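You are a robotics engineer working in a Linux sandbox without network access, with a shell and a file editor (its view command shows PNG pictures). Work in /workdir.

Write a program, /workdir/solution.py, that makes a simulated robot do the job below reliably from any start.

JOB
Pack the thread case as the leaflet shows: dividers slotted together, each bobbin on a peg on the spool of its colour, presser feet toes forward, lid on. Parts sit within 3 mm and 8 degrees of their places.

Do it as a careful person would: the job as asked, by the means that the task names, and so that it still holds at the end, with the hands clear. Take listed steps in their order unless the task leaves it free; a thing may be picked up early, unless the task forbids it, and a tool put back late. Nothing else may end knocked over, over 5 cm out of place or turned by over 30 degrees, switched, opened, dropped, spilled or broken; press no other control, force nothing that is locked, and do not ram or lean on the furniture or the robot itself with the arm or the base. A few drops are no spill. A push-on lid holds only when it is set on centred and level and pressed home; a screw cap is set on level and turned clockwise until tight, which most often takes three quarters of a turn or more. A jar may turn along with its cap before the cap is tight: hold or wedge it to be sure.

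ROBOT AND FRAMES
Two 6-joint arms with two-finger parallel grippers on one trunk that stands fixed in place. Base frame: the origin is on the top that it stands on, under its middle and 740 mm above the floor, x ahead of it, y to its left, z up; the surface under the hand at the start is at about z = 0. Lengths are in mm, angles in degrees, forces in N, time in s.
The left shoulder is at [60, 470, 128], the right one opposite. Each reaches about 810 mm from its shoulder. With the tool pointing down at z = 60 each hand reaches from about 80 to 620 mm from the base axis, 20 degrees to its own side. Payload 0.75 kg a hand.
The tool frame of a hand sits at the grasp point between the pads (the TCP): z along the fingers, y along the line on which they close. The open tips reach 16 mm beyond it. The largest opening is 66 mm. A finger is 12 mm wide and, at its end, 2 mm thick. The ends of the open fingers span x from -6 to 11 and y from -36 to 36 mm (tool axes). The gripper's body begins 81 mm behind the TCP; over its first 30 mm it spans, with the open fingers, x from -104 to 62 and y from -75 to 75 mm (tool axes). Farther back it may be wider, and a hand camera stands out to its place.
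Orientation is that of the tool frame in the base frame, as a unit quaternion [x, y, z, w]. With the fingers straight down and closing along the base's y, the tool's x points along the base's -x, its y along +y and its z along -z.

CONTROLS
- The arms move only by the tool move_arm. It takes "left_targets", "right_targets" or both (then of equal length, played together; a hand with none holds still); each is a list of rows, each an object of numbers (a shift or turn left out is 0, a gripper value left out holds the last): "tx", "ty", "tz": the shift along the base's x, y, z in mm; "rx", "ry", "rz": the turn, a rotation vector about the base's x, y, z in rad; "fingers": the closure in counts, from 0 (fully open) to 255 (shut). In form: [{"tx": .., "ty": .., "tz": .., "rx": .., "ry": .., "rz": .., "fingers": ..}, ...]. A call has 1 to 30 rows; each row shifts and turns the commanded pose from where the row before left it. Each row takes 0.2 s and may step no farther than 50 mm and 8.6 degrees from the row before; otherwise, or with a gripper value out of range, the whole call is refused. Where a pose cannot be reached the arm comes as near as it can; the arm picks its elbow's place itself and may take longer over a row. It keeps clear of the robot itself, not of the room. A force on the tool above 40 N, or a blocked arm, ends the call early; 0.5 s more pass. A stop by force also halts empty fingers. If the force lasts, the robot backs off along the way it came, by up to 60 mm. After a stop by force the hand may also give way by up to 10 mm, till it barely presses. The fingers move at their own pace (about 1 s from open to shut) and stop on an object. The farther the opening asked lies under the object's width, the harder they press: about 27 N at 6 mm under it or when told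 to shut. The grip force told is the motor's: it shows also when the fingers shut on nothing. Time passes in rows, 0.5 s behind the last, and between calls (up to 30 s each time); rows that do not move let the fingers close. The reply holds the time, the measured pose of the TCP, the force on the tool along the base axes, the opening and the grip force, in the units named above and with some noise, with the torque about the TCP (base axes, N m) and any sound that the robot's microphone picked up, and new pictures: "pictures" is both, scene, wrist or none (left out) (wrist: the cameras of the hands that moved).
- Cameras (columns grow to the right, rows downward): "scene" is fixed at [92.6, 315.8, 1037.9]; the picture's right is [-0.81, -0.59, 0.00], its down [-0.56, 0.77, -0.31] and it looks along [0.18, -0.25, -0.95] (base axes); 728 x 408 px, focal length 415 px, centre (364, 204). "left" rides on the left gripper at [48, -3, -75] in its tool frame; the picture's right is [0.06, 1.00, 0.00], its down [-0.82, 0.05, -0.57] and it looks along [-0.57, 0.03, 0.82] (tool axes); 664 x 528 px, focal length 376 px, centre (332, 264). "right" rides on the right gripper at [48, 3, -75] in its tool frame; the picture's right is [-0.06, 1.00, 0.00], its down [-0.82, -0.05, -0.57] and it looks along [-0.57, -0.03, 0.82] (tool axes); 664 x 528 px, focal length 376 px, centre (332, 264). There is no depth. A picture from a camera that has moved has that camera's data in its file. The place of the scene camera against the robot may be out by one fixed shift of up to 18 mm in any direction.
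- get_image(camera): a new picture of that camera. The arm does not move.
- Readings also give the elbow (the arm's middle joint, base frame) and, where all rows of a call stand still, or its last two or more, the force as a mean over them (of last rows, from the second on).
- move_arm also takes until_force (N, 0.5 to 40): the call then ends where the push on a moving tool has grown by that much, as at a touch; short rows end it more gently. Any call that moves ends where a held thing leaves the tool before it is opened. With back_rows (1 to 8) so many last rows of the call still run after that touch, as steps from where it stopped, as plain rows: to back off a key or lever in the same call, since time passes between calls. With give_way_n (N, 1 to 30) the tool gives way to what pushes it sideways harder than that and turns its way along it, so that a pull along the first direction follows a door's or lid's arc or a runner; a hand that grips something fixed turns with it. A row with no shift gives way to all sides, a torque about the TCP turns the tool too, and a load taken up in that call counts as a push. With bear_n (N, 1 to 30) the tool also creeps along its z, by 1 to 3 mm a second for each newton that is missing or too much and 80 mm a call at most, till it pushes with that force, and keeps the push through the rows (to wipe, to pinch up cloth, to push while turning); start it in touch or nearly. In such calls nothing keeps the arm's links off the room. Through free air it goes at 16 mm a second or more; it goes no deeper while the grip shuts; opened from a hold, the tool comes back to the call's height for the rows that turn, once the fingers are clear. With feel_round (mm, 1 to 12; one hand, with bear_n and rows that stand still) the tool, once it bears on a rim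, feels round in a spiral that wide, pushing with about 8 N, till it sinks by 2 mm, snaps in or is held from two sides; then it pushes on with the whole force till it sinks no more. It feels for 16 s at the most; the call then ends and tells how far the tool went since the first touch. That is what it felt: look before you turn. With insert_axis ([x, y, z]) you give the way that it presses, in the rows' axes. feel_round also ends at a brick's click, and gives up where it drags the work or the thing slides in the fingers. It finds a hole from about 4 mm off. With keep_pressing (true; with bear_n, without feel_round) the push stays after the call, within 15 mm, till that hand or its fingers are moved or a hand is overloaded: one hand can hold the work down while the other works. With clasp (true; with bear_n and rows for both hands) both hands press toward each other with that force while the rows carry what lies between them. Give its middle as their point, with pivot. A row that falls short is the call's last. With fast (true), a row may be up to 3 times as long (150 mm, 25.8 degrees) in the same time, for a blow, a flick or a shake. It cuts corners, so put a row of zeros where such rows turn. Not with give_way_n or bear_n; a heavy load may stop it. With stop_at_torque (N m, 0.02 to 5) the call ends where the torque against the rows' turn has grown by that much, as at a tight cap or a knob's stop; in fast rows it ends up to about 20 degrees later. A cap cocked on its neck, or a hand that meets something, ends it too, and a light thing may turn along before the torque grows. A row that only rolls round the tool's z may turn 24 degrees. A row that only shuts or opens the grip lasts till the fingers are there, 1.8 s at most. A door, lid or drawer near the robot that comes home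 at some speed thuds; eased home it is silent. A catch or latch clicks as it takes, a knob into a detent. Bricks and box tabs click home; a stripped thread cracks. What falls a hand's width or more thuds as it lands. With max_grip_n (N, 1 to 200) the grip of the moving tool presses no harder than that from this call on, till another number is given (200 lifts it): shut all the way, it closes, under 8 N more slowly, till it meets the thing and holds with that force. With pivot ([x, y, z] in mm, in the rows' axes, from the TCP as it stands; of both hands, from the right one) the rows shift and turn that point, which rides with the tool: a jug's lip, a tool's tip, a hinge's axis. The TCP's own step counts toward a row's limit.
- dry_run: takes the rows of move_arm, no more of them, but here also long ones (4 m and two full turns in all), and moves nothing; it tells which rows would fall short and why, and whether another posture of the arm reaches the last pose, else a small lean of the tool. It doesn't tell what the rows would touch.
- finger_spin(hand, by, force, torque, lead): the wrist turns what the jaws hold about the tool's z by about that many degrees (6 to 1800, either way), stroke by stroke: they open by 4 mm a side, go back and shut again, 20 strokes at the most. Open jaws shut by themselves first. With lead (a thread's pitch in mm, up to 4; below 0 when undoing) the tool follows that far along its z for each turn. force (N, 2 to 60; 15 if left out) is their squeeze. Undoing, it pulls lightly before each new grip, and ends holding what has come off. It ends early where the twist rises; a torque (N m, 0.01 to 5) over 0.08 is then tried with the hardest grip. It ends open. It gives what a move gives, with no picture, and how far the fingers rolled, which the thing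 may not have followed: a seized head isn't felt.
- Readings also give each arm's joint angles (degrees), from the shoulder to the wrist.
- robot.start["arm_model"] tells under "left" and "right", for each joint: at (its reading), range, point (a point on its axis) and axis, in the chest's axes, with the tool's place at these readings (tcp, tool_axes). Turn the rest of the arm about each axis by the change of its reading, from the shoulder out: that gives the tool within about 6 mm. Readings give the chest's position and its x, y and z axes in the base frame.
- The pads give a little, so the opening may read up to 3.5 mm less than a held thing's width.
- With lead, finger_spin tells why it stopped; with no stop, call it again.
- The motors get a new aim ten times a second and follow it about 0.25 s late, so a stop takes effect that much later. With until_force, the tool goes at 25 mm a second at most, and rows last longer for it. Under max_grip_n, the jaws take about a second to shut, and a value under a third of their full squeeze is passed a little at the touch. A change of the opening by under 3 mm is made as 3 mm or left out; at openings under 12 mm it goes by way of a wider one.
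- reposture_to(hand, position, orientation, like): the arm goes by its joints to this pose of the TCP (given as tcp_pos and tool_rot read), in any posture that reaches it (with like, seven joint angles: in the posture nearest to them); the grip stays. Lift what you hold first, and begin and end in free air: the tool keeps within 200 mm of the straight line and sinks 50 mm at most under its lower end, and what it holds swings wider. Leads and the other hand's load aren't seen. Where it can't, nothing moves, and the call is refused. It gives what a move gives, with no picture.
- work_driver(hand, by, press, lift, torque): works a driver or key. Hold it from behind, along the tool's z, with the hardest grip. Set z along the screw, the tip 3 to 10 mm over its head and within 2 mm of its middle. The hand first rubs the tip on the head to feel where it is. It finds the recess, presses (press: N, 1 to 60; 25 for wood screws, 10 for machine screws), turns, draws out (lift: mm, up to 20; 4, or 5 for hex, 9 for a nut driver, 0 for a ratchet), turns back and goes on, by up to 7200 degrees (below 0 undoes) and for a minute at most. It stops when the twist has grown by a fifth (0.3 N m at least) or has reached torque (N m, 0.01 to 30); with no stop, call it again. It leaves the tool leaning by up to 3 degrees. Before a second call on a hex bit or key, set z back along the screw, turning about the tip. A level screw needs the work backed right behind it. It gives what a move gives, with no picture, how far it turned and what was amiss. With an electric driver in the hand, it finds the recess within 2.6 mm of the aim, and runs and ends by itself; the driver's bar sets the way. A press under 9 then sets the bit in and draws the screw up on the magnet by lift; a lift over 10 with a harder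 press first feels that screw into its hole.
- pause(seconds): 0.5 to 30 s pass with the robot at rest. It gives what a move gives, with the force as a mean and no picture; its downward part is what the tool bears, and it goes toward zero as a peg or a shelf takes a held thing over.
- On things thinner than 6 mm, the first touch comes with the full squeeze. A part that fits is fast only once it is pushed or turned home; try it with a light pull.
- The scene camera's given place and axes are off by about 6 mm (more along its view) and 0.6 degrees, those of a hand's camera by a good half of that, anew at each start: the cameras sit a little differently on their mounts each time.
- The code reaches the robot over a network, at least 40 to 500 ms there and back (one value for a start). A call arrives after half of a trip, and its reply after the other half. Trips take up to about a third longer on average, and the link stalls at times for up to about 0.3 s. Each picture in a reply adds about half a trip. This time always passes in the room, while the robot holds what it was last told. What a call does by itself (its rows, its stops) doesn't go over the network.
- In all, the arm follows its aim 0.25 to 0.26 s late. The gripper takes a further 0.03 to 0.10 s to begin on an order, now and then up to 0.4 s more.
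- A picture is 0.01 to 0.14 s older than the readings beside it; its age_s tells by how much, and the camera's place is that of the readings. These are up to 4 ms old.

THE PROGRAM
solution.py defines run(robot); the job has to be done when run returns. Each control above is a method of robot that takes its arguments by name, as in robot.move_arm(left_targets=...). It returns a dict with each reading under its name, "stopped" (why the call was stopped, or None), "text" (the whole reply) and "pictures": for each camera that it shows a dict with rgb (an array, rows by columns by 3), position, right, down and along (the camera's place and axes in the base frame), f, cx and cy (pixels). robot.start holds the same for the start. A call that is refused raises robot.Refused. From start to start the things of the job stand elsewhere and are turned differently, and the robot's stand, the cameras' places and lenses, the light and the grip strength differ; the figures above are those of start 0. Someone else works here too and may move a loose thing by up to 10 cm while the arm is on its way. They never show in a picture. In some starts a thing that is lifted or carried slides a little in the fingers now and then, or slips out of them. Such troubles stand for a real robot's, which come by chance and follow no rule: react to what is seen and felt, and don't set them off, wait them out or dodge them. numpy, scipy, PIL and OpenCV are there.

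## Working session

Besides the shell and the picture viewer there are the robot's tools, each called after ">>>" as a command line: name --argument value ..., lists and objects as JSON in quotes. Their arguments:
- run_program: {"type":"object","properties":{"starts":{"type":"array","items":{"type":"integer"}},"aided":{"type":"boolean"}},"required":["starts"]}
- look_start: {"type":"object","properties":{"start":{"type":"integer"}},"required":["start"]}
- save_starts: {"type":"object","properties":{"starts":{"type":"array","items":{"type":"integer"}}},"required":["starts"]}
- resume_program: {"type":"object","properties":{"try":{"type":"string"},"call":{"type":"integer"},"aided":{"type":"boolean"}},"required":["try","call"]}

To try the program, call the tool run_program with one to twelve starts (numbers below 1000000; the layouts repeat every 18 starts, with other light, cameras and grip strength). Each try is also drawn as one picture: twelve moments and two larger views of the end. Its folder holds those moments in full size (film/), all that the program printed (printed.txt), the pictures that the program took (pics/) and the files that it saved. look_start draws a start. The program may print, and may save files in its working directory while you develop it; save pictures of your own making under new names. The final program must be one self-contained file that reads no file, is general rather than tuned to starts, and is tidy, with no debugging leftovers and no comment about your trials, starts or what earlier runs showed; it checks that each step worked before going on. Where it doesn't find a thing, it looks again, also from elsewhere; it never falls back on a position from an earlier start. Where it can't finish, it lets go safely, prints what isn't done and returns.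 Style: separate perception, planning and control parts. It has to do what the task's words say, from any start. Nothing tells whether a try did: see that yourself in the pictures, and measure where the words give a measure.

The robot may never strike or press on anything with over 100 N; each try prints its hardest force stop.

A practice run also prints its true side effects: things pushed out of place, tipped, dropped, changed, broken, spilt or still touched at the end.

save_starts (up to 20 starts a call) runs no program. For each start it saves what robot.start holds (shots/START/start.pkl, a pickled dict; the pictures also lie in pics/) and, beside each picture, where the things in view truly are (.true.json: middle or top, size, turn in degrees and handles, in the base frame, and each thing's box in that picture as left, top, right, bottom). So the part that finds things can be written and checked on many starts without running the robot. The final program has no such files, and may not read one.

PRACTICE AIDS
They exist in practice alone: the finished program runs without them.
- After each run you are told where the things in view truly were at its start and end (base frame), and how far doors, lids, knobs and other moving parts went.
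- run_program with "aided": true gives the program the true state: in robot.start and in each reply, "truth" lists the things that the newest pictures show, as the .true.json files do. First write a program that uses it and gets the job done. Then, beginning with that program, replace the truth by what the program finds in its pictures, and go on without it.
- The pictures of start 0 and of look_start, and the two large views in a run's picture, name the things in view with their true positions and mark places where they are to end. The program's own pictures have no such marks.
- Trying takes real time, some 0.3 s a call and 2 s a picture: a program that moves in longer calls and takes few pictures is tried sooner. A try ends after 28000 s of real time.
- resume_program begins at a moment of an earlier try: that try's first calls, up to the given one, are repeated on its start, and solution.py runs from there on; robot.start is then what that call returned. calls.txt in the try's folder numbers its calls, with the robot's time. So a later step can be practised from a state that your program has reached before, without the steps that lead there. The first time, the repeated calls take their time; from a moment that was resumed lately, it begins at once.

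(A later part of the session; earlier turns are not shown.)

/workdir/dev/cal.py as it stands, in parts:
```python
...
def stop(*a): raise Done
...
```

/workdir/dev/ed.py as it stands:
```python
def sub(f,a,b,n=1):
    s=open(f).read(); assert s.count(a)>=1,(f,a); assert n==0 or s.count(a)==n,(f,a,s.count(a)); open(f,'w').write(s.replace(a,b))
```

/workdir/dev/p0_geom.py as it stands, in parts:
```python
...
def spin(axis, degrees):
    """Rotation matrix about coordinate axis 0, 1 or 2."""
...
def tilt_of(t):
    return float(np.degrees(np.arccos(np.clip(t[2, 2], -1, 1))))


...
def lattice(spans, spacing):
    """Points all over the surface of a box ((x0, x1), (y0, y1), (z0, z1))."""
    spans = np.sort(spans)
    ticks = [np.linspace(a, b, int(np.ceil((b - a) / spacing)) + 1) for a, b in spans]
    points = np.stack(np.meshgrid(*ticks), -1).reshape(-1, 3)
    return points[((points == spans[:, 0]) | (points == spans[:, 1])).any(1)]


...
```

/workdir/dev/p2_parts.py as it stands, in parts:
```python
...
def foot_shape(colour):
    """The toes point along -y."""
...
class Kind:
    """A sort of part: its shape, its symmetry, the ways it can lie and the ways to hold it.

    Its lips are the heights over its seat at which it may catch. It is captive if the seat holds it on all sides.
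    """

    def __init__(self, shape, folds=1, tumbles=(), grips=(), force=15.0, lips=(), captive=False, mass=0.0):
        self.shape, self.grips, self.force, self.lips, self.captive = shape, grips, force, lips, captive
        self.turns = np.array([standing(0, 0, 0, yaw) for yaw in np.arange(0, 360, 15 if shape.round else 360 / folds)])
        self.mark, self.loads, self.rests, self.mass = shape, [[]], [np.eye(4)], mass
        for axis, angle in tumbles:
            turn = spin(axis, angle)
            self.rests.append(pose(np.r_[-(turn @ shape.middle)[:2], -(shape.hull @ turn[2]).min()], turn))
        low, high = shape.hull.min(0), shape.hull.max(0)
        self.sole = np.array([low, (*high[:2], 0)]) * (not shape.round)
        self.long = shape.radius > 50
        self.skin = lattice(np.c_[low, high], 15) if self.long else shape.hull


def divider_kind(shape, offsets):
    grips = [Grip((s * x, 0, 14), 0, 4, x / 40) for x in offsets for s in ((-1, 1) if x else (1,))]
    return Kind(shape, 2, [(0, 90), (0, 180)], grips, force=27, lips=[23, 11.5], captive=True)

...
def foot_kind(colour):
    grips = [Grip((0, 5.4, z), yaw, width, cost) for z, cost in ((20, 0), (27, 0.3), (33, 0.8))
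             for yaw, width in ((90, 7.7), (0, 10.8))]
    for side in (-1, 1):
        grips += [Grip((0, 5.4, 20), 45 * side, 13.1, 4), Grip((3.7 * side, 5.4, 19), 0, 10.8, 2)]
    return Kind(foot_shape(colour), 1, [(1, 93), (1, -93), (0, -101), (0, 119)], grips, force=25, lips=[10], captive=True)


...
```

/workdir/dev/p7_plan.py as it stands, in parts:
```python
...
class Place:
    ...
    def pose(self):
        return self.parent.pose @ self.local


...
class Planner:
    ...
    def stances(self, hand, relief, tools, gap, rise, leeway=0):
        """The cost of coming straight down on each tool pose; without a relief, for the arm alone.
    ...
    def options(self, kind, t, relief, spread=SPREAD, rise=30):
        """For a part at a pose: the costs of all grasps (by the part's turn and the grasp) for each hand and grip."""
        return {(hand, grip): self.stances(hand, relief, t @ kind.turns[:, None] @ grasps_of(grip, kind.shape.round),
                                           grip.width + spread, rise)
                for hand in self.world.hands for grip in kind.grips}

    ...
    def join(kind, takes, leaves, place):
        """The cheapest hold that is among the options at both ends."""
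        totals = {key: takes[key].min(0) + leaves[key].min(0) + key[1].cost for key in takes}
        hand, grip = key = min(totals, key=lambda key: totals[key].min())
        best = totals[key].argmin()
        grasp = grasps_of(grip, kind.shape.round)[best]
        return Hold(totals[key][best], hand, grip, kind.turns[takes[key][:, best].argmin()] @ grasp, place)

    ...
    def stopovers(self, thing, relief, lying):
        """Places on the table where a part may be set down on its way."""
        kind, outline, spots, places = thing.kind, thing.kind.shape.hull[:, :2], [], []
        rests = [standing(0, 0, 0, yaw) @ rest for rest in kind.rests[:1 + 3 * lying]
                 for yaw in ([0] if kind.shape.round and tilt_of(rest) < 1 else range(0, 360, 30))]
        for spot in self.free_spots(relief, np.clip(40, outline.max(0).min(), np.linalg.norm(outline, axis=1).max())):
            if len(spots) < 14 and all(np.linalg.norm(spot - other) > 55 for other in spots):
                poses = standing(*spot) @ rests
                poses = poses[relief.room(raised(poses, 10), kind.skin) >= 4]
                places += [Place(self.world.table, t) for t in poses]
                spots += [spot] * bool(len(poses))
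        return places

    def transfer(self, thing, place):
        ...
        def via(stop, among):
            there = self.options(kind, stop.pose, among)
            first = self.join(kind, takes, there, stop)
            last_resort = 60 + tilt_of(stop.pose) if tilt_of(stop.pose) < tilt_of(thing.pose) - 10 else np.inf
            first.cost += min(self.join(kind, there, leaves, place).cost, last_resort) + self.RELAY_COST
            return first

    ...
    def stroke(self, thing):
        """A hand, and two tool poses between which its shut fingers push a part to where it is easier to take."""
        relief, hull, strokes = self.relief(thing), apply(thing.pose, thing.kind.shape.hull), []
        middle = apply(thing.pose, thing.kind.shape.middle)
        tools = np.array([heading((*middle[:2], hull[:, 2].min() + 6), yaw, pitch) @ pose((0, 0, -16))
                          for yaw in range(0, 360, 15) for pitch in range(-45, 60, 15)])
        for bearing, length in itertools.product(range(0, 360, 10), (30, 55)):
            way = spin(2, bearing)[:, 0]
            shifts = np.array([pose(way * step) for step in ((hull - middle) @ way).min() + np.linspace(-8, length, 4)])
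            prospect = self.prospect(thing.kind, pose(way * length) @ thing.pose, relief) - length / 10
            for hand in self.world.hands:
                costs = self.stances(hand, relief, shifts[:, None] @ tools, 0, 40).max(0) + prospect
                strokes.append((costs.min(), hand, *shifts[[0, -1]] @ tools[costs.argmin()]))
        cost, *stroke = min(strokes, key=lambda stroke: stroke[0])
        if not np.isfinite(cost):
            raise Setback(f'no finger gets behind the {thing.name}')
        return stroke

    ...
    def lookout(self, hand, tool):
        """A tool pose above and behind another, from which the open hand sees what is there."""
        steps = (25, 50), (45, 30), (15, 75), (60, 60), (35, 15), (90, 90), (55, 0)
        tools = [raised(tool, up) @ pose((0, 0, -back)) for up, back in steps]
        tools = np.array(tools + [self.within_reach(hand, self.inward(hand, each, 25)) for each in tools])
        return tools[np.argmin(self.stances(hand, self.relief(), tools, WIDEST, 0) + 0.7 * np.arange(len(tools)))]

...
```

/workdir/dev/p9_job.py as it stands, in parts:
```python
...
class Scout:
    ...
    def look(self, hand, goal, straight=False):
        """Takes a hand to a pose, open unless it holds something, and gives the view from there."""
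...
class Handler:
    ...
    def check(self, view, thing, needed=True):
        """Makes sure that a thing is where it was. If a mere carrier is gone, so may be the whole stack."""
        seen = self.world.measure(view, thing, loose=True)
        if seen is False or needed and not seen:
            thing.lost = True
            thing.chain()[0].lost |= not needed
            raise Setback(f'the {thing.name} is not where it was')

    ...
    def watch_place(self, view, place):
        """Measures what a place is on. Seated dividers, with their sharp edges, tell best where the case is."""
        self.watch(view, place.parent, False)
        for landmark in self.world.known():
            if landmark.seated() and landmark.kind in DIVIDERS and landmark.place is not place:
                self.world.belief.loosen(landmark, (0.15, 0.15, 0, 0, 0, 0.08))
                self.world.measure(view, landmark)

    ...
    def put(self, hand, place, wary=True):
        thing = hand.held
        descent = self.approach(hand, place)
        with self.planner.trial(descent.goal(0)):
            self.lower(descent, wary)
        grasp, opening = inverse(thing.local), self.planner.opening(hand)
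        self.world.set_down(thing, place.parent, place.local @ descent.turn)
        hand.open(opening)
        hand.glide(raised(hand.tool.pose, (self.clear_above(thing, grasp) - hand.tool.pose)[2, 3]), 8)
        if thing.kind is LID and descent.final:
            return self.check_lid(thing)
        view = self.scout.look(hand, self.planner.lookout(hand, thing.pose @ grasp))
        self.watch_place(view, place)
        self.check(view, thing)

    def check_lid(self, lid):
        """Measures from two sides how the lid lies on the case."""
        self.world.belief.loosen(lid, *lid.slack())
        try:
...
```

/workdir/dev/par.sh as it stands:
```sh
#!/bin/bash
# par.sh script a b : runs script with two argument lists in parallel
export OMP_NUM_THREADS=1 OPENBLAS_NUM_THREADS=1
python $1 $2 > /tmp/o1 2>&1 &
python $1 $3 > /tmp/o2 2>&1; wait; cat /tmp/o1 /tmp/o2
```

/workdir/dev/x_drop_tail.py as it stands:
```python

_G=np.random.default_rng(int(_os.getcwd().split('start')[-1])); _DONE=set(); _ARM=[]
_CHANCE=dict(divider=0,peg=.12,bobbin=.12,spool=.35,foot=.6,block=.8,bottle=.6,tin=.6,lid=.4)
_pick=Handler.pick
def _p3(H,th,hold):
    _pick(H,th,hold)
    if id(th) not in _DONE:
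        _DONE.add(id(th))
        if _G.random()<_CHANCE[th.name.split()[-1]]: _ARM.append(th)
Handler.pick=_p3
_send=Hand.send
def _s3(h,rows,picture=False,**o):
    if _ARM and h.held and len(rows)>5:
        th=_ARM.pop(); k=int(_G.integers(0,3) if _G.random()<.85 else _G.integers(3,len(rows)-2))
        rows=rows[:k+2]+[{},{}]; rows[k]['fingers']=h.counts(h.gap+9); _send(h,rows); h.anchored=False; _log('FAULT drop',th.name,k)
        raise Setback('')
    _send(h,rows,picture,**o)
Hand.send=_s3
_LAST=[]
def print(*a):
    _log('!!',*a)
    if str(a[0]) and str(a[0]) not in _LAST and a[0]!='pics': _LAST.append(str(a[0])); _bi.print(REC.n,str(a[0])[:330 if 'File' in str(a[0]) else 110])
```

```bash
cd /workdir/dev; cp t.py t29.py; cat > t.py <<'E'
from ed import sub
f='p7_plan.py'
sub(f,'''            way = spin(2, bearing)[:, 0]
            shifts = np.array([pose(way * step) for step in ((hull - middle) @ way).min() + np.linspace(-8, length, 4)])
            prospect = self.prospect(thing.kind, pose(way * length) @ thing.pose, relief) - length / 10
            for hand in self.world.hands:
                costs = self.stances(hand, relief, shifts[:, None] @ tools, 0, 40).max(0) + prospect
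''','''            way, side, _ = spin(2, bearing).T
            steps = ((hull - middle) @ way).min() + np.linspace(-8, length, 4)
            prospect = self.prospect(thing.kind, pose(way * length) @ thing.pose, relief) - length / 10
            for hand, aside in itertools.product(self.world.hands, (0, -6, 6)):
                shifts = np.array([pose(way * step + side * aside) for step in steps])
                costs = self.stances(hand, relief, shifts[:, None] @ tools, 0, 40).max(0) + prospect + 2 * abs(aside)
''')
E
python t.py; time python t29.py | grep -v uint; ./lg 036_start197 476 696 | grep -v "g miss\| m \|settle\|true-est\|opening" | head -70
```

```text
[[  0.03   1.     0.   542.99]
 [ -1.     0.03   0.   -51.  ]
 [  0.    -0.     1.    -3.77]
 [  0.     0.     0.     1.  ]] [346.75 -46.94  -3.17]
[534.03  91.02   6.48] [-161.22   -3.38   10.5 ]
left [520.03  83.01  15.79] [520.03 146.01  15.79]
[532.53  91.02   6.49] [-161.27   -4.87   10.5 ]
left [523.34  82.23  15.8 ] [512.4  144.27  15.8 ]
[531.03  91.02   6.5 ] [-161.32   -6.37   10.5 ]
left [523.03  83.01  15.8 ] [523.03 146.01  15.8 ]
479 picked gap 7.2 [0 -1.1 .6 -.7 0 0]
480 STOPPED stopped in row 5 (right hand): the held thing left the tool; the commanded pose is now the measured one
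480 !! the right arm stopped: stopped in row 5 (right hand): the held thing left the tool; the commanded pose is now the measured one
483 find black foot 1 .35 [(.35, 418, -487, 0), (.28, 244, -453, 0), (.24, 411, -475, 101)]
484 find black foot 1 00 [(.34, 441, -472, 0), (.3, 435, -451, 119), (.28, 442, -466, 93)]
484 find black foot 1 00 [(.28, 244, -452, 0), (.19, 340, -449, 0), (.17, 257, -463, 101)]
486 find black foot 2 .52 [(.52, 110, -358, 0), (.48, 121, -371, 119), (.43, 120, -372, 101)]
488 find black foot 1 .65 [(.65, 105, -345, 119), (.63, 111, -363, 0), (.56, 93, -354, 93)]
492 !! no way to take the black foot to its place
496 find black foot 1 .70 [(.7, 158, -375, 119), (.6, 222, -448, 0), (.47, 158, -375, 101)]
497 find black foot 1 1.09 [(1.09, 156, -377, 119)]
501 !! no way to take the black foot to its place
505 find black foot 1 .57 [(.57, 189, -427, 119), (.51, 195, -438, 0), (.43, 201, -457, 0)]
506 find black foot 1 00 [(.53, 189, -438, 101), (.53, 191, -439, 119), (.35, 200, -468, 0)]
506 find black foot 1 .37 [(.37, 200, -456, 119), (.35, 215, -460, 0), (.33, 261, -520, 93)]
507 find black foot 1 00 [(.44, 192, -443, 119), (.43, 197, -461, 0), (.41, 193, -441, 101)]
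507 find black foot 1 .34 [(.34, 261, -519, 93), (.27, 254, -521, 101), (.25, 252, -513, 93)]
508 find black foot 1 00 [(.28, 232, -497, 0), (.2, 336, -485, 93), (.18, 232, -519, 119)]
510 find black foot 2 .31 [(.31, 205, -507, 119), (.29, 215, -510, 0), (.16, -29, 622, 119)]
511 find black foot 1 00 [(.34, 195, -495, 93), (.31, 223, -482, 0), (.3, 202, -475, 119)]
511 find black foot 2 00 [(.18, -29, 628, 0), (.16, -28, 621, 119), (.12, 343, -448, 101)]
516 find black foot 6 00 [(.25, 32, -39, 0), (.18, -29, 628, 0), (.16, -28, 621, 119)]
521 find black foot 10 .63 [(.63, 130, -389, 101), (.18, 234, -521, 93), (.18, -29, 628, 0)]
522 find black foot 1 00 [(.29, 131, -383, 119), (.27, 111, -364, 93)]
522 find black foot 10 00 [(.29, 263, -467, 93), (.16, -28, 621, 119), (.16, -29, 628, 0)]
526 find black foot 13 00 [(.29, 263, -467, 93), (.16, -28, 621, 119), (.16, -29, 628, 0)]
530 find black foot 16 00 [(.29, 263, -467, 93), (.19, 326, -450, 119), (.16, -28, 621, 119)]
530 !! the black foot is not to be found
532 find black foot 1 .50 [(.5, 424, -496, 0), (.43, -28, 626, 119), (.42, -28, 632, 0)]
533 find black foot 1 00 [(.36, 445, -488, 0), (.3, 437, -485, 93), (.28, 439, -505, 119)]
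533 find black foot 1 .44 [(.44, -27, 626, 119), (.41, -27, 633, 0), (.37, -27, 630, 101)]
535 find black foot 1 00 []
535 find black foot 1 .40 [(.4, -24, 629, 0), (.37, 257, -486, 0), (.36, 434, -460, 0)]
536 find black foot 1 00 []
541 find black foot 5 .59 [(.59, 38, -48, 119), (.4, 29, -42, 0), (.39, 23, -24, 93)]
542 find black foot 1 00 []
542 find black foot 5 .36 [(.36, 434, -460, 0), (.35, 207, 80, 0), (.35, 461, -514, 93)]
544 find black foot 1 00 [(.36, 468, -455, 119), (.35, 458, -448, 101), (.3, 445, -475, 0)]
544 find black foot 5 .42 [(.42, 470, -467, 0), (.42, 464, -455, 119), (.39, -27, 414, 101)]
545 find black foot 1 00 [(.3, 476, -465, 101), (.29, 452, -472, 0), (.27, 435, -474, 93)]
549 find black foot 9 .38 [(.38, -27, 414, 101), (.34, 418, -479, 0), (.34, -37, 415, 0)]
552 find black foot 1 .46 [(.46, -24, 414, 93), (.37, -31, 409, 119), (.32, -39, 421, 0)]
553 !! the left arm stopped: out of reach
556 find black foot 1 00 []
558 find black foot 2 .41 [(.41, -37, 415, 0), (.4, -26, 414, 101), (.28, 459, -455, 0)]
560 find black foot 1 00 [(.43, -23, 413, 93), (.37, -32, 408, 119), (.35, -32, 415, 101)]
560 find black foot 2 00 [(.27, 459, -455, 0), (.27, -25, 625, 119), (.25, -26, 632, 0)]
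565 find black foot 6 00 [(.28, 31, -38, 0), (.27, 459, -455, 0), (.27, -25, 625, 119)]
570 find black foot 10 00 [(.27, -25, 625, 119), (.25, -26, 632, 0), (.17, -24, 629, 101)]
574 find black foot 13 00 [(.27, -25, 625, 119), (.25, -26, 632, 0), (.17, -24, 629, 101)]
578 find black foot 16 00 [(.27, -25, 625, 119), (.25, -26, 632, 0), (.17, -24, 629, 101)]
578 !! the black foot is not to be found
580 find black foot 1 .53 [(.53, 458, -454, 0), (.52, 204, -501, 0), (.43, 256, -480, 0)]
581 find black foot 1 00 [(.32, 443, -482, 0), (.28, 434, -475, 93), (.24, 439, -490, 93)]
581 find black foot 1 .50 [(.5, 203, -499, 0), (.49, 425, -497, 0), (.41, -26, 630, 119)]
582 find black foot 1 00 [(.36, 197, -465, 0), (.31, 229, -496, 0), (.3, 192, -440, 101)]
582 find black foot 1 .50 [(.5, 425, -497, 0), (.41, -26, 630, 119), (.4, 256, -480, 0)]
583 find black foot 1 00 [(.43, 445, -488, 0), (.34, 448, -510, 119), (.33, 450, -507, 101)]
588 find black foot 5 .56 [(.56, 40, -34, 0), (.44, 256, -480, 0), (.41, -26, 630, 119)]
589 find black foot 1 00 []
589 find black foot 5 .44 [(.44, 256, -480, 0), (.41, -26, 630, 119), (.38, 259, -478, 119)]
591 find black foot 1 00 [(.3, 259, -507, 101), (.28, 264, -494, 119), (.28, 234, -497, 0)]
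591 find black foot 5 .42 [(.42, -26, 630, 119), (.41, 309, -503, 93), (.36, -37, 415, 0)]
593 find black foot 1 00 []
598 find black foot 9 .36 [(.36, -37, 415, 0), (.36, -22, 633, 0), (.33, 303, -490, 93)]
601 find black foot 1 00 [(.35, -16, 413, 93), (.28, -24, 407, 119), (.26, -27, 411, 101)]
601 find black foot 9 .36 [(.36, -22, 633, 0), (.33, 303, -490, 93), (.33, 418, -479, 0)]
603 find black foot 1 00 []
603 find black foot 9 .33 [(.33, 303, -490, 93), (.33, 418, -479, 0), (.29, 353, -456, 0)]
605 find black foot 1 00 [(.35, 324, -511, 119), (.34, 334, -488, 0), (.26, 325, -474, 93)]
real	0m4.484s
user	0m4.366s
sys	0m0.280s
```

```bash
cd /workdir/dev; cat > t.py <<'E'
from ed import sub
f='p2_parts.py'
sub(f,'''    Its lips are the heights over its seat at which it may catch. It is captive if the seat holds it on all sides.
    """

    def __init__(self, shape, folds=1, tumbles=(), grips=(), force=15.0, lips=(), captive=False, mass=0.0):
''','''    Its lips are the heights over its seat at which it may catch. It is captive if the seat holds it on all sides.
    Tumbles are the tilts at which it stays lying, and leans those from which it rights itself.
    """

    def __init__(self, shape, folds=1, tumbles=(), grips=(), force=15.0, lips=(), captive=False, mass=0.0, leans=()):
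''')
sub(f,'''        self.mark, self.loads, self.rests, self.mass = shape, [[]], [np.eye(4)], mass
        for axis, angle in tumbles:
            turn = spin(axis, angle)
            self.rests.append(pose(np.r_[-(turn @ shape.middle)[:2], -(shape.hull @ turn[2]).min()], turn))
''','''        self.mark, self.loads, self.mass = shape, [[]], mass
        self.rests = [np.eye(4)] + [self.tilted(spin(*tilt)) for tilt in tumbles]
        self.leans = [self.tilted(spin(*tilt)) for tilt in leans]
''')
sub(f,'''        self.skin = lattice(np.c_[low, high], 15) if self.long else shape.hull
''','''        self.skin = lattice(np.c_[low, high], 15) if self.long else shape.hull

    def tilted(self, turn):
        """The pose in which the turned part touches the ground."""
        return pose(np.r_[-(turn @ self.shape.middle)[:2], -(self.shape.hull @ turn[2]).min()], turn)
''')
sub(f,'''    return Kind(foot_shape(colour), 1, [(1, 93), (1, -93), (0, -101), (0, 119)], grips, force=25, lips=[10], captive=True)''',
'''    return Kind(foot_shape(colour), 1, [(1, 93), (1, -93), (0, -101), (0, 119)], grips,
                force=25, lips=[10], captive=True, leans=[(0, 32)])''')
f='p7_plan.py'
sub(f,"for rest in kind.rests[:1 + 3 * lying]","for rest in (kind.rests[:4] + kind.leans if lying else kind.rests[:1])")
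sub(f,'''            last_resort = 60 + tilt_of(stop.pose) if tilt_of(stop.pose) < tilt_of(thing.pose) - 10 else np.inf
            first.cost += min(self.join(kind, there, leaves, place).cost, last_resort) + self.RELAY_COST
''','''            onward = min(self.join(kind, there, leaves, place).cost, 60 if tilt < tilt_of(thing.pose) - 10 else np.inf)
            first.cost += onward + self.RELAY_COST + tilt / 10
''')
sub(f,"            there = self.options(kind, stop.pose, among)\n","            there, tilt = self.options(kind, stop.pose, among), tilt_of(stop.local)\n")
f='p9_job.py'
sub(f,'''            return self.check_lid(thing)
        view = self.scout.look(hand, self.planner.lookout(hand, thing.pose @ grasp))
        self.watch_place(view, place)
        self.check(view, thing)
''','''            self.check_lid(thing)
        elif tilt_of(place.local) > 1:
            thing.lost = True
        else:
            view = self.scout.look(hand, self.planner.lookout(hand, thing.pose @ grasp))
            self.watch_place(view, place)
            self.check(view, thing)
''')
E
python t.py; time ./par.sh mcf.py 0:6:foot 6:12:foot
```

```text
0 foot block 3 X [ 307. -278.] [ 260. -204.]
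2 white foot 4 X [ 355. -438.] [ 302. -231.]
4 foot block 3 X [ 254. -255.] [ 334. -174.]
block 2 2
block 3 002XX
foot 1 000002
foot 2 0011
foot 3 0000
foot 4 011X
7 foot block 3 X [ 337. -101.] [ 279. -192.]
10 foot block 3 X [ 224. -422.] [ 272. -319.]
10 gold foot 4 S [ 580. -313.] [ 580. -281.]
11 gold foot 1 X [ 209. -416.] [ 252. -228.]
block 1 0
block 2 00
block 3 2XX
foot 1 X
foot 2 00000111
foot 3 001
foot 4 00011S
real	7m53.213s
user	14m33.216s
sys	0m0.307s
```

```bash
cd /workdir/dev; cat build.py; sed -i 's/foot=.6,block=.8/foot=1,block=.3/' x_drop_tail.py; cat x_rec.py x_drop_tail.py > x_drop.py; python build.py x_rec; time ./par.sh sim.py 14:2:d 8:3:dsm | tail -20
```

```text
# usage: build.py [tail ...]  -> writes ../solution.py (parts + optional dev tails)
import glob,sys
src=''.join(open(f).read() for f in sorted(glob.glob('/workdir/dev/p[0-9]_*.py')))
for t in sys.argv[1:2]: src+='\n\n'+open(f'/workdir/dev/{t}.py').read()
only=dict(a.split('=') for a in sys.argv if '=' in a); sys.argv=[a for a in sys.argv if '=' not in a]
if only: src+='_ONLY=%r\n'%only
if len(sys.argv)>2: src+='_RESUME=%r\n'%('/workdir/runs/%s/ck%03d.pkl'%(sys.argv[2],int(sys.argv[3])))
compile(src,'solution.py','exec')
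open('/workdir/solution.py','w').write(src); print(len(src.splitlines()),'lines')
2723 lines
14:2:d OK 412c 191s 411 The thread case is packed.
8:3:dsm OK 392c 179s 70 moved teal spool; 101 the teal spool is not where it was; 391 The thread case is packed.
real	3m11.610s
user	6m8.143s
sys	0m0.518s
```

```bash
cd /workdir/dev; python build.py x_drop 198=foot 200=foot 201=foot 203=foot 205=foot 208=foot 209=foot 211=foot
```

```text
2746 lines
```

>>> run_program --starts '[198,200,201,203,205,208,209,211]' --aided true

```text
start 198: the program ran to its end; ended at 540 s after 194 calls; force stops 0; side effects: none; picture: runs/037_start198/film.png
truly, at the start (base frame, mm): thread case middle [347.0, 40.0, 15.0], turned -92.0 degrees; long divider middle [446.0, 374.0, 22.0], turned -88.0 degrees; short divider middle [366.0, 372.0, 22.0], turned -88.0 degrees; short divider middle [406.0, 373.0, 22.0], turned -88.0 degrees; red spool middle [432.0, 192.0, 29.0], turned 88.0 degrees; bobbin peg middle [243.0, 43.0, 19.0], turned -1.0 degrees; red bobbin middle [299.0, 281.0, 30.0], turned -78.0 degrees; teal spool middle [328.0, 201.0, 29.0], turned -170.0 degrees; bobbin peg middle [313.0, -210.0, 19.0], turned 67.0 degrees; teal bobbin middle [275.0, 395.0, 30.0], turned -78.0 degrees; purple spool middle [117.0, 176.0, 29.0], turned -143.0 degrees; bobbin peg middle [241.0, 211.0, 19.0], turned -79.0 degrees; purple bobbin middle [287.0, 338.0, 30.0], turned -78.0 degrees; foot block middle [298.0, -285.0, 19.0], turned -78.0 degrees; gold presser foot middle [455.0, -80.0, 19.0], turned 175.0 degrees; white presser foot middle [181.0, -178.0, 19.0], turned 65.0 degrees
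truly, at the end (base frame, mm): thread case middle [347.0, 40.0, 15.0], turned -92.0 degrees; long divider middle [446.0, 374.0, 22.0], turned -88.0 degrees; short divider middle [366.0, 372.0, 22.0], turned -88.0 degrees; short divider middle [406.0, 373.0, 22.0], turned -88.0 degrees; red spool middle [432.0, 192.0, 29.0], turned 88.0 degrees; bobbin peg middle [243.0, 43.0, 19.0], turned -1.0 degrees; red bobbin middle [299.0, 281.0, 30.0], turned -78.0 degrees; teal spool middle [328.0, 201.0, 29.0], turned -170.0 degrees; bobbin peg middle [313.0, -210.0, 19.0], turned 67.0 degrees; teal bobbin middle [275.0, 395.0, 30.0], turned -78.0 degrees; purple spool middle [117.0, 176.0, 29.0], turned -143.0 degrees; bobbin peg middle [241.0, 211.0, 19.0], turned -79.0 degrees; purple bobbin middle [287.0, 338.0, 30.0], turned -78.0 degrees; foot block middle [319.0, 40.0, 25.0], turned 89.0 degrees; gold presser foot middle [319.0, 59.0, 53.0], turned -90.0 degrees; white presser foot middle [319.0, 40.0, 53.0], turned -90.0 degrees
102 no way to take the white foot to its place
194 Not in place: long divider, short divider, short divider, red spool, teal spool, purple spool, peg, peg, peg,

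start 200: the program ran to its end; ended at 829 s after 243 calls; force stops 0; side effects: none; picture: runs/037_start200/film.png
truly, at the start (base frame, mm): thread case middle [290.0, -8.0, 15.0], turned -93.0 degrees; long divider middle [423.0, 295.0, 22.0], turned -105.0 degrees; short divider middle [346.0, 316.0, 22.0], turned -105.0 degrees; short divider middle [384.0, 306.0, 22.0], turned -105.0 degrees; red spool middle [359.0, 161.0, 29.0], turned -87.0 degrees; bobbin peg middle [434.0, -113.0, 19.0], turned -127.0 degrees; red bobbin middle [267.0, 207.0, 30.0], turned -84.0 degrees; teal spool middle [220.0, 409.0, 29.0], turned -134.0 degrees; bobbin peg middle [404.0, -26.0, 19.0], turned 154.0 degrees; teal bobbin middle [254.0, 322.0, 30.0], turned -84.0 degrees; purple spool middle [170.0, 101.0, 29.0], turned 105.0 degrees; bobbin peg middle [282.0, 143.0, 19.0], turned -136.0 degrees; purple bobbin middle [261.0, 264.0, 30.0], turned -84.0 degrees; foot block middle [260.0, -347.0, 19.0], turned 163.0 degrees; gold presser foot middle [141.0, -230.0, 19.0], turned 15.0 degrees; black presser foot middle [146.0, -33.0, 19.0], turned 38.0 degrees
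truly, at the end (base frame, mm): thread case middle [290.0, -8.0, 15.0], turned -93.0 degrees; long divider middle [423.0, 295.0, 22.0], turned -105.0 degrees; short divider middle [346.0, 316.0, 22.0], turned -105.0 degrees; short divider middle [384.0, 306.0, 22.0], turned -105.0 degrees; red spool middle [359.0, 161.0, 29.0], turned -87.0 degrees; bobbin peg middle [434.0, -113.0, 19.0], turned -127.0 degrees; red bobbin middle [267.0, 207.0, 30.0], turned -84.0 degrees; teal spool middle [220.0, 409.0, 29.0], turned -134.0 degrees; bobbin peg middle [404.0, -26.0, 19.0], turned 154.0 degrees; teal bobbin middle [254.0, 322.0, 30.0], turned -84.0 degrees; purple spool middle [170.0, 101.0, 29.0], turned 105.0 degrees; bobbin peg middle [282.0, 143.0, 19.0], turned -136.0 degrees; purple bobbin middle [261.0, 264.0, 30.0], turned -84.0 degrees; foot block middle [264.0, -7.0, 25.0], turned -94.0 degrees; gold presser foot middle [265.0, 13.0, 53.0], turned -93.0 degrees; white presser foot middle [263.0, -6.0, 53.0], turned -94.0 degrees
94 the gold foot is not to be found
122 no way to take the gold foot to its place
243 Not in place: long divider, short divider, short divider, red spool, teal spool, purple spool, peg, peg, peg,

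start 201: the program ran to its end; ended at 982 s after 328 calls; force stops 0; side effects: none; picture: runs/037_start201/film.png
truly, at the start (base frame, mm): thread case middle [376.0, 26.0, 15.0], turned 89.0 degrees; long divider middle [518.0, 330.0, 22.0], turned -90.0 degrees; short divider middle [438.0, 330.0, 22.0], turned -90.0 degrees; short divider middle [478.0, 330.0, 22.0], turned -90.0 degrees; red spool middle [470.0, 450.0, 29.0], turned 65.0 degrees; bobbin peg middle [255.0, 165.0, 19.0], turned -120.0 degrees; red bobbin middle [174.0, 191.0, 30.0], turned -65.0 degrees; teal spool middle [329.0, 271.0, 29.0], turned -123.0 degrees; bobbin peg middle [496.0, 61.0, 29.0], turned -94.0 degrees; teal bobbin middle [125.0, 296.0, 30.0], turned -65.0 degrees; purple spool middle [369.0, 424.0, 29.0], turned 79.0 degrees; bobbin peg middle [506.0, 187.0, 19.0], turned -152.0 degrees; purple bobbin middle [149.0, 243.0, 30.0], turned -65.0 degrees; foot block middle [44.0, -164.0, 19.0], turned -165.0 degrees; gold presser foot middle [253.0, -111.0, 19.0], turned 173.0 degrees; white presser foot middle [260.0, 63.0, 19.0], turned 148.0 degrees
truly, at the end (base frame, mm): thread case middle [376.0, 26.0, 15.0], turned 89.0 degrees; long divider middle [518.0, 330.0, 22.0], turned -90.0 degrees; short divider middle [438.0, 330.0, 22.0], turned -90.0 degrees; short divider middle [478.0, 330.0, 22.0], turned -90.0 degrees; red spool middle [470.0, 450.0, 29.0], turned 65.0 degrees; bobbin peg middle [255.0, 165.0, 19.0], turned -120.0 degrees; red bobbin middle [174.0, 191.0, 30.0], turned -65.0 degrees; teal spool middle [329.0, 271.0, 29.0], turned -123.0 degrees; bobbin peg middle [496.0, 61.0, 29.0], turned -94.0 degrees; teal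 bobbin middle [125.0, 296.0, 30.0], turned -65.0 degrees; purple spool middle [369.0, 424.0, 29.0], turned 79.0 degrees; bobbin peg middle [506.0, 187.0, 19.0], turned -152.0 degrees; purple bobbin middle [149.0, 243.0, 30.0], turned -65.0 degrees; foot block middle [405.0, 25.0, 25.0], turned 91.0 degrees; gold presser foot middle [405.0, 6.0, 53.0], turned 90.0 degrees; white presser foot middle [405.0, 26.0, 53.0], turned 92.0 degrees
187 the white foot does not go home
226 no way to take the black foot to its place
268 the black foot is not to be found
328 Not in place: long divider, short divider, short divider, red spool, teal spool, purple spool, peg, peg, peg,

start 203: the program ran to its end; ended at 1230 s after 264 calls; force stops 0; side effects: none; picture: runs/037_start203/film.png
truly, at the start (base frame, mm): thread case middle [343.0, 54.0, 15.0], turned 89.0 degrees; long divider middle [447.0, 426.0, 22.0], turned -78.0 degrees; short divider middle [368.0, 409.0, 22.0], turned -78.0 degrees; short divider middle [408.0, 418.0, 22.0], turned -78.0 degrees; red spool middle [138.0, 174.0, 29.0], turned -67.0 degrees; bobbin peg middle [447.0, 130.0, 10.0], turned 50.0 degrees; red bobbin middle [268.0, 308.0, 30.0], turned -95.0 degrees; teal spool middle [361.0, 218.0, 29.0], turned -105.0 degrees; bobbin peg middle [239.0, 50.0, 19.0], turned -71.0 degrees; teal bobbin middle [279.0, 424.0, 30.0], turned -95.0 degrees; purple spool middle [458.0, 234.0, 29.0], turned -20.0 degrees; bobbin peg middle [450.0, -31.0, 19.0], turned -10.0 degrees; purple bobbin middle [273.0, 366.0, 30.0], turned -95.0 degrees; foot block middle [100.0, -187.0, 19.0], turned -144.0 degrees; gold presser foot middle [256.0, -168.0, 19.0], turned -179.0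 degrees; white presser foot middle [199.0, -185.0, 19.0], turned 94.0 degrees
truly, at the end (base frame, mm): thread case middle [343.0, 54.0, 15.0], turned 89.0 degrees; long divider middle [447.0, 426.0, 22.0], turned -78.0 degrees; short divider middle [368.0, 409.0, 22.0], turned -78.0 degrees; short divider middle [408.0, 418.0, 22.0], turned -78.0 degrees; red spool middle [138.0, 174.0, 29.0], turned -67.0 degrees; bobbin peg middle [447.0, 130.0, 10.0], turned 50.0 degrees; red bobbin middle [268.0, 308.0, 30.0], turned -95.0 degrees; teal spool middle [361.0, 218.0, 29.0], turned -105.0 degrees; bobbin peg middle [239.0, 50.0, 19.0], turned -71.0 degrees; teal bobbin middle [279.0, 424.0, 30.0], turned -95.0 degrees; purple spool middle [458.0, 234.0, 29.0], turned -20.0 degrees; bobbin peg middle [450.0, -31.0, 19.0], turned -10.0 degrees; purple bobbin middle [273.0, 366.0, 30.0], turned -95.0 degrees; foot block middle [371.0, 54.0, 25.0], turned -91.0 degrees; gold presser foot middle [226.0, -171.0, 5.0], turned -9.0 degrees; white presser foot middle [195.0, -186.0, 19.0], turned 92.0 degrees
92 the gold foot is not to be found
263 the gold foot could not be put in its place
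264 Not in place: long divider, short divider, short divider, red spool, teal spool, purple spool, peg, peg, peg,

start 205: the program ran to its end; ended at 499 s after 213 calls; force stops 0; side effects: none; picture: runs/037_start205/film.png
truly, at the start (base frame, mm): thread case middle [302.0, 35.0, 15.0], turned 180.0 degrees; long divider middle [471.0, 375.0, 22.0], turned -94.0 degrees; short divider middle [391.0, 380.0, 22.0], turned -94.0 degrees; short divider middle [431.0, 378.0, 22.0], turned -94.0 degrees; red spool middle [395.0, 253.0, 29.0], turned -85.0 degrees; bobbin peg middle [489.0, -106.0, 19.0], turned 76.0 degrees; red bobbin middle [303.0, 264.0, 30.0], turned -68.0 degrees; teal spool middle [297.0, 180.0, 29.0], turned 42.0 degrees; bobbin peg middle [633.0, 311.0, 19.0], turned -44.0 degrees; teal bobbin middle [260.0, 372.0, 30.0], turned -68.0 degrees; purple spool middle [275.0, 499.0, 29.0], turned -106.0 degrees; bobbin peg middle [420.0, 150.0, 19.0], turned 4.0 degrees; purple bobbin middle [282.0, 318.0, 30.0], turned -68.0 degrees; foot block middle [329.0, -103.0, 19.0], turned 174.0 degrees; gold presser foot middle [414.0, -116.0, 19.0], turned 1.0 degrees; white presser foot middle [203.0, -180.0, 19.0], turned -172.0 degrees
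truly, at the end (base frame, mm): thread case middle [302.0, 35.0, 15.0], turned 180.0 degrees; long divider middle [471.0, 375.0, 22.0], turned -94.0 degrees; short divider middle [391.0, 380.0, 22.0], turned -94.0 degrees; short divider middle [431.0, 378.0, 22.0], turned -94.0 degrees; red spool middle [395.0, 253.0, 29.0], turned -85.0 degrees; bobbin peg middle [489.0, -106.0, 19.0], turned 76.0 degrees; red bobbin middle [303.0, 264.0, 30.0], turned -68.0 degrees; teal spool middle [297.0, 180.0, 29.0], turned 42.0 degrees; bobbin peg middle [633.0, 311.0, 19.0], turned -44.0 degrees; teal bobbin middle [260.0, 372.0, 30.0], turned -68.0 degrees; purple spool middle [275.0, 499.0, 29.0], turned -106.0 degrees; bobbin peg middle [420.0, 150.0, 19.0], turned 4.0 degrees; purple bobbin middle [282.0, 318.0, 30.0], turned -68.0 degrees; foot block middle [303.0, 63.0, 25.0], turned 180.0 degrees; gold presser foot middle [322.0, 63.0, 53.0], turned -180.0 degrees; white presser foot middle [303.0, 64.0, 53.0], turned 180.0 degrees
93 no way to take the gold foot to its place
213 Not in place: long divider, short divider, short divider, red spool, teal spool, purple spool, peg, peg, peg,

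start 208: the program ran to its end; ended at 1164 s after 244 calls; force stops 0; side effects: none; picture: runs/037_start208/film.png
truly, at the start (base frame, mm): thread case middle [238.0, -37.0, 15.0], turned 62.0 degrees; long divider middle [507.0, 231.0, 22.0], turned -89.0 degrees; short divider middle [427.0, 229.0, 22.0], turned -89.0 degrees; short divider middle [467.0, 230.0, 22.0], turned -89.0 degrees; red spool middle [455.0, 339.0, 29.0], turned -13.0 degrees; bobbin peg middle [693.0, 205.0, 19.0], turned -127.0 degrees; red bobbin middle [260.0, 144.0, 30.0], turned -91.0 degrees; teal spool middle [277.0, 382.0, 29.0], turned 17.0 degrees; bobbin peg middle [454.0, 75.0, 19.0], turned -90.0 degrees; teal bobbin middle [262.0, 260.0, 30.0], turned -91.0 degrees; purple spool middle [164.0, 194.0, 29.0], turned 74.0 degrees; bobbin peg middle [378.0, 205.0, 19.0], turned -4.0 degrees; purple bobbin middle [261.0, 202.0, 30.0], turned -91.0 degrees; foot block middle [230.0, -403.0, 19.0], turned -15.0 degrees; gold presser foot middle [559.0, -305.0, 19.0], turned -151.0 degrees; white presser foot middle [341.0, -365.0, 19.0], turned 68.0 degrees
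truly, at the end (base frame, mm): thread case middle [238.0, -37.0, 15.0], turned 62.0 degrees; long divider middle [507.0, 231.0, 22.0], turned -89.0 degrees; short divider middle [427.0, 229.0, 22.0], turned -89.0 degrees; short divider middle [467.0, 230.0, 22.0], turned -89.0 degrees; red spool middle [455.0, 339.0, 29.0], turned -13.0 degrees; bobbin peg middle [693.0, 205.0, 19.0], turned -127.0 degrees; red bobbin middle [260.0, 144.0, 30.0], turned -91.0 degrees; teal spool middle [277.0, 382.0, 29.0], turned 17.0 degrees; bobbin peg middle [454.0, 75.0, 19.0], turned -90.0 degrees; teal bobbin middle [262.0, 260.0, 30.0], turned -91.0 degrees; purple spool middle [164.0, 194.0, 29.0], turned 74.0 degrees; bobbin peg middle [378.0, 205.0, 19.0], turned -4.0 degrees; purple bobbin middle [261.0, 202.0, 30.0], turned -91.0 degrees; foot block middle [263.0, -50.0, 25.0], turned 62.0 degrees; gold presser foot middle [540.0, -320.0, 5.0], turned 71.0 degrees; white presser foot middle [341.0, -365.0, 19.0], turned 68.0 degrees
67 no way to take the gold foot to its place
91 the gold foot is not to be found
243 the gold foot could not be put in its place
244 Not in place: long divider, short divider, short divider, red spool, teal spool, purple spool, peg, peg, peg,

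start 209: the program ran to its end; ended at 689 s after 150 calls; force stops 0; side effects: none; picture: runs/037_start209/film.png
truly, at the start (base frame, mm): thread case middle [235.0, -126.0, 15.0], turned -7.0 degrees; long divider middle [436.0, 226.0, 22.0], turned -96.0 degrees; short divider middle [356.0, 234.0, 22.0], turned -96.0 degrees; short divider middle [396.0, 230.0, 22.0], turned -96.0 degrees; red spool middle [444.0, 379.0, 29.0], turned -137.0 degrees; bobbin peg middle [266.0, 249.0, 19.0], turned -168.0 degrees; red bobbin middle [203.0, 143.0, 30.0], turned -72.0 degrees; teal spool middle [211.0, 15.0, 29.0], turned -171.0 degrees; bobbin peg middle [297.0, 44.0, 19.0], turned 119.0 degrees; teal bobbin middle [168.0, 253.0, 30.0], turned -72.0 degrees; purple spool middle [362.0, 28.0, 29.0], turned -30.0 degrees; bobbin peg middle [427.0, 67.0, 19.0], turned 137.0 degrees; purple bobbin middle [185.0, 198.0, 30.0], turned -72.0 degrees; foot block middle [229.0, -343.0, 19.0], turned 98.0 degrees; gold presser foot middle [200.0, -443.0, 19.0], turned 113.0 degrees; white presser foot middle [127.0, -270.0, 19.0], turned 106.0 degrees
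truly, at the end (base frame, mm): thread case middle [235.0, -126.0, 15.0], turned -7.0 degrees; long divider middle [436.0, 226.0, 22.0], turned -96.0 degrees; short divider middle [356.0, 234.0, 22.0], turned -96.0 degrees; short divider middle [396.0, 230.0, 22.0], turned -96.0 degrees; red spool middle [444.0, 379.0, 29.0], turned -137.0 degrees; bobbin peg middle [266.0, 249.0, 19.0], turned -168.0 degrees; red bobbin middle [203.0, 143.0, 30.0], turned -72.0 degrees; teal spool middle [211.0, 15.0, 29.0], turned -171.0 degrees; bobbin peg middle [297.0, 44.0, 19.0], turned 119.0 degrees; teal bobbin middle [168.0, 253.0, 30.0], turned -72.0 degrees; purple spool middle [362.0, 28.0, 29.0], turned -30.0 degrees; bobbin peg middle [427.0, 67.0, 19.0], turned 137.0 degrees; purple bobbin middle [185.0, 198.0, 30.0], turned -72.0 degrees; foot block middle [232.0, -154.0, 25.0], turned -7.0 degrees; gold presser foot middle [198.0, -481.0, 5.0], turned -95.0 degrees; white presser foot middle [127.0, -270.0, 19.0], turned 106.0 degrees
79 the right arm stopped: out of reach
149 the gold foot could not be put in its place
150 Not in place: long divider, short divider, short divider, red spool, teal spool, purple spool, peg, peg, peg,

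start 211: the program ran to its end; ended at 645 s after 155 calls; force stops 0; side effects: none; picture: runs/037_start211/film.png
truly, at the start (base frame, mm): thread case middle [276.0, 51.0, 15.0], turned -29.0 degrees; long divider middle [455.0, 338.0, 22.0], turned -119.0 degrees; short divider middle [385.0, 377.0, 22.0], turned -119.0 degrees; short divider middle [420.0, 358.0, 22.0], turned -119.0 degrees; red spool middle [486.0, 200.0, 29.0], turned -64.0 degrees; bobbin peg middle [419.0, 127.0, 10.0], turned -90.0 degrees; red bobbin middle [292.0, 233.0, 30.0], turned -87.0 degrees; teal spool middle [585.0, 360.0, 29.0], turned -177.0 degrees; bobbin peg middle [387.0, -94.0, 19.0], turned 143.0 degrees; teal bobbin middle [285.0, 348.0, 30.0], turned -87.0 degrees; purple spool middle [99.0, 322.0, 29.0], turned -116.0 degrees; bobbin peg middle [442.0, -70.0, 19.0], turned -141.0 degrees; purple bobbin middle [288.0, 290.0, 30.0], turned -87.0 degrees; foot block middle [174.0, -301.0, 19.0], turned -119.0 degrees; gold presser foot middle [198.0, -147.0, 19.0], turned -110.0 degrees; white presser foot middle [358.0, -146.0, 19.0], turned -83.0 degrees
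truly, at the end (base frame, mm): thread case middle [276.0, 51.0, 15.0], turned -29.0 degrees; long divider middle [455.0, 338.0, 22.0], turned -119.0 degrees; short divider middle [385.0, 377.0, 22.0], turned -119.0 degrees; short divider middle [420.0, 358.0, 22.0], turned -119.0 degrees; red spool middle [486.0, 200.0, 29.0], turned -64.0 degrees; bobbin peg middle [419.0, 127.0, 10.0], turned -90.0 degrees; red bobbin middle [292.0, 233.0, 30.0], turned -87.0 degrees; teal spool middle [585.0, 360.0, 29.0], turned -177.0 degrees; bobbin peg middle [387.0, -94.0, 19.0], turned 143.0 degrees; teal bobbin middle [285.0, 348.0, 30.0], turned -87.0 degrees; purple spool middle [99.0, 322.0, 29.0], turned -116.0 degrees; bobbin peg middle [442.0, -70.0, 19.0], turned -141.0 degrees; purple bobbin middle [288.0, 290.0, 30.0], turned -87.0 degrees; foot block middle [263.0, 26.0, 25.0], turned -29.0 degrees; gold presser foot middle [245.0, 35.0, 53.0], turned -29.0 degrees; white presser foot middle [342.0, 2.0, 16.0], turned -10.0 degrees
85 the gold foot is not to be found
127 no way to take the white foot to its place
154 the white foot could not be put in its place
155 Not in place: long divider, short divider, short divider, red spool, teal spool, purple spool, peg, peg, peg,
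```

```bash
cd /workdir/dev; python build.py; F="g miss\| m \|settle\|true-est\|opening\|picked"; for s in 198 200 201 203 205 208 209 211; do grep -A6 "FAULT drop" ../runs/037_start$s/log.txt | grep -E "FAULT|find" | awk '/FAULT/{printf "\n%s %s %s %s: ", "'$s'", $1,$(NF-2),$NF; c=0; next} c<1{c++; sub(/^[0-9]* find [a-z ]*/,""); printf "%s", substr($0,1,40)}'; done; echo; ./lg 037_start203 55 97 | grep -v "$F" | head -20; echo; ./lg 037_start208 55 95 | grep -v "$F" | head -20; echo;  ./lg 037_start209 55 110 | grep -v "$F" | head -24; echo; ./lg 037_start211 115 135 | grep -v "$F" | head
```

```text
2564 lines

198 62 gold 0: 1 0.72 [(0.72, 465, -78, 0), (0.51, 465,
198 94 white 13: 1 1.11 [(1.11, 277, -139, 93)]
198 170 black 2: 1 1.07 [(1.07, 176, -321, 0)]
200 71 gold 1: 1 0.39 [(0.39, 143, -178, 0), (0.19, 128
200 184 white 0: 1 0.88 [(0.88, 346, -402, 0)]
200 221 black 2: 1 0.72 [(0.72, 142, -32, 0), (0.47, 136,
201 120 gold 2: 1 0.96 [(0.96, 257, -97, 0)]
201 149 white 1: 1 1.09 [(1.09, 260, 68, 93)]
201 218 black 2: 1 1.02 [(1.02, 278, -285, 93)]
203 70 gold 1: 1 0.00 []
205 85 gold 2: 1 0.84 [(0.84, 380, -64, 0)]
205 120 white 0: 1 0.78 [(0.78, 205, -205, 101)]
205 166 black 0: 1 0.80 [(0.8, 210, -255, 101)]
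208 59 gold 0: 1 0.76 [(0.76, 555, -308, 93)]
209 42 foot 1: 1 1.23 [(1.23, 230, -347, 0)]
209 73 gold 2: 1 0.66 [(0.66, 198, -464, 93), (0.65, 19
211 63 gold 2: 1 0.00 []
211 123 white 8: 1 0.75 [(0.75, 351, 19, 119), (0.57, 356
61 put off [.1 .2 0 0 0]
64 PICK gold foot right cost 1.1 [264.8 -169.1 .8] grip [0 5.4 27.0] 0 lean 15 to foot block
70 FAULT drop gold foot 1
70 !! 
73 find gold foot 1 00 []
75 find gold foot 2 00 []
79 find gold foot 6 00 []
84 find gold foot 10 00 []
88 find gold foot 13 00 []
92 find gold foot 16 00 []
92 !! the gold foot is not to be found
94 find gold foot 1 00 []

59 FAULT drop gold foot 0
59 !! 
62 find gold foot 1 .76 [(.76, 555, -308, 93)]
63 find gold foot 1 .56 [(.56, 564, -318, 119), (.55, 554, -308, 93), (.32, 564, -312, 93)]
67 !! no way to take the gold foot to its place
71 find gold foot 1 .97 [(.97, 550, -301, 93)]
72 find gold foot 1 00 [(.51, 560, -311, 119), (.46, 549, -302, 93), (.25, 559, -306, 93)]
72 find gold foot 1 00 []
74 find gold foot 2 00 []
78 find gold foot 6 00 []
83 find gold foot 10 00 []
87 find gold foot 13 00 []
91 find gold foot 16 00 []
91 !! the gold foot is not to be found
93 find gold foot 1 00 []

63 put off [.3 -.1 0 .1 0]
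66 PICK gold foot right cost 2.0 [200.6 -444.8 -.5] grip [0 5.4 20.0] 90 lean 22 to foot block
73 FAULT drop gold foot 2
73 !! 
76 find gold foot 1 .66 [(.66, 198, -464, 93), (.65, 199, -464, 93), (.59, 188, -463, 93)]
77 find gold foot 1 .88 [(.88, 198, -463, 93)]
79 !! the right arm stopped: out of reach
84 find gold foot 1 .86 [(.86, 200, -464, 93)]
85 find gold foot 1 .90 [(.9, 198, -463, 93)]
87 !! the right arm stopped: out of reach
92 find gold foot 1 .87 [(.87, 199, -464, 93)]
93 find gold foot 1 .88 [(.88, 199, -463, 93)]
95 !! the right arm stopped: out of reach
100 find gold foot 1 .86 [(.86, 199, -464, 93)]
101 find gold foot 1 .88 [(.88, 198, -464, 93)]
103 !! the right arm stopped: out of reach
108 find gold foot 1 .82 [(.82, 199, -465, 93)]
109 find gold foot 1 .91 [(.91, 199, -464, 93)]

115 put off [-.4 -.1 -.3 .1 0]
116 PICK white foot right cost .6 [358.6 -143.6 .6] grip [0 5.4 20.0] 0 lean 0 to foot block
123 SOUND heard: thud
123 FAULT drop white foot 8
123 !! 
126 find white foot 1 .75 [(.75, 351, 19, 119), (.57, 356, 18, 93), (.55, 356, 13, 101)]
127 find white foot 1 .58 [(.58, 362, 12, 93), (.57, 353, 20, 93), (.56, 352, 18, 119)]
127 !! no way to take the white foot to its place
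129 find white foot 1 .71 [(.71, 352, 21, 93), (.66, 362, 12, 93), (.66, 362, 12, 93)]
130 find white foot 1 .59 [(.59, 365, 9, 93), (.56, 353, 20, 93), (.56, 353, 20, 93)]
```

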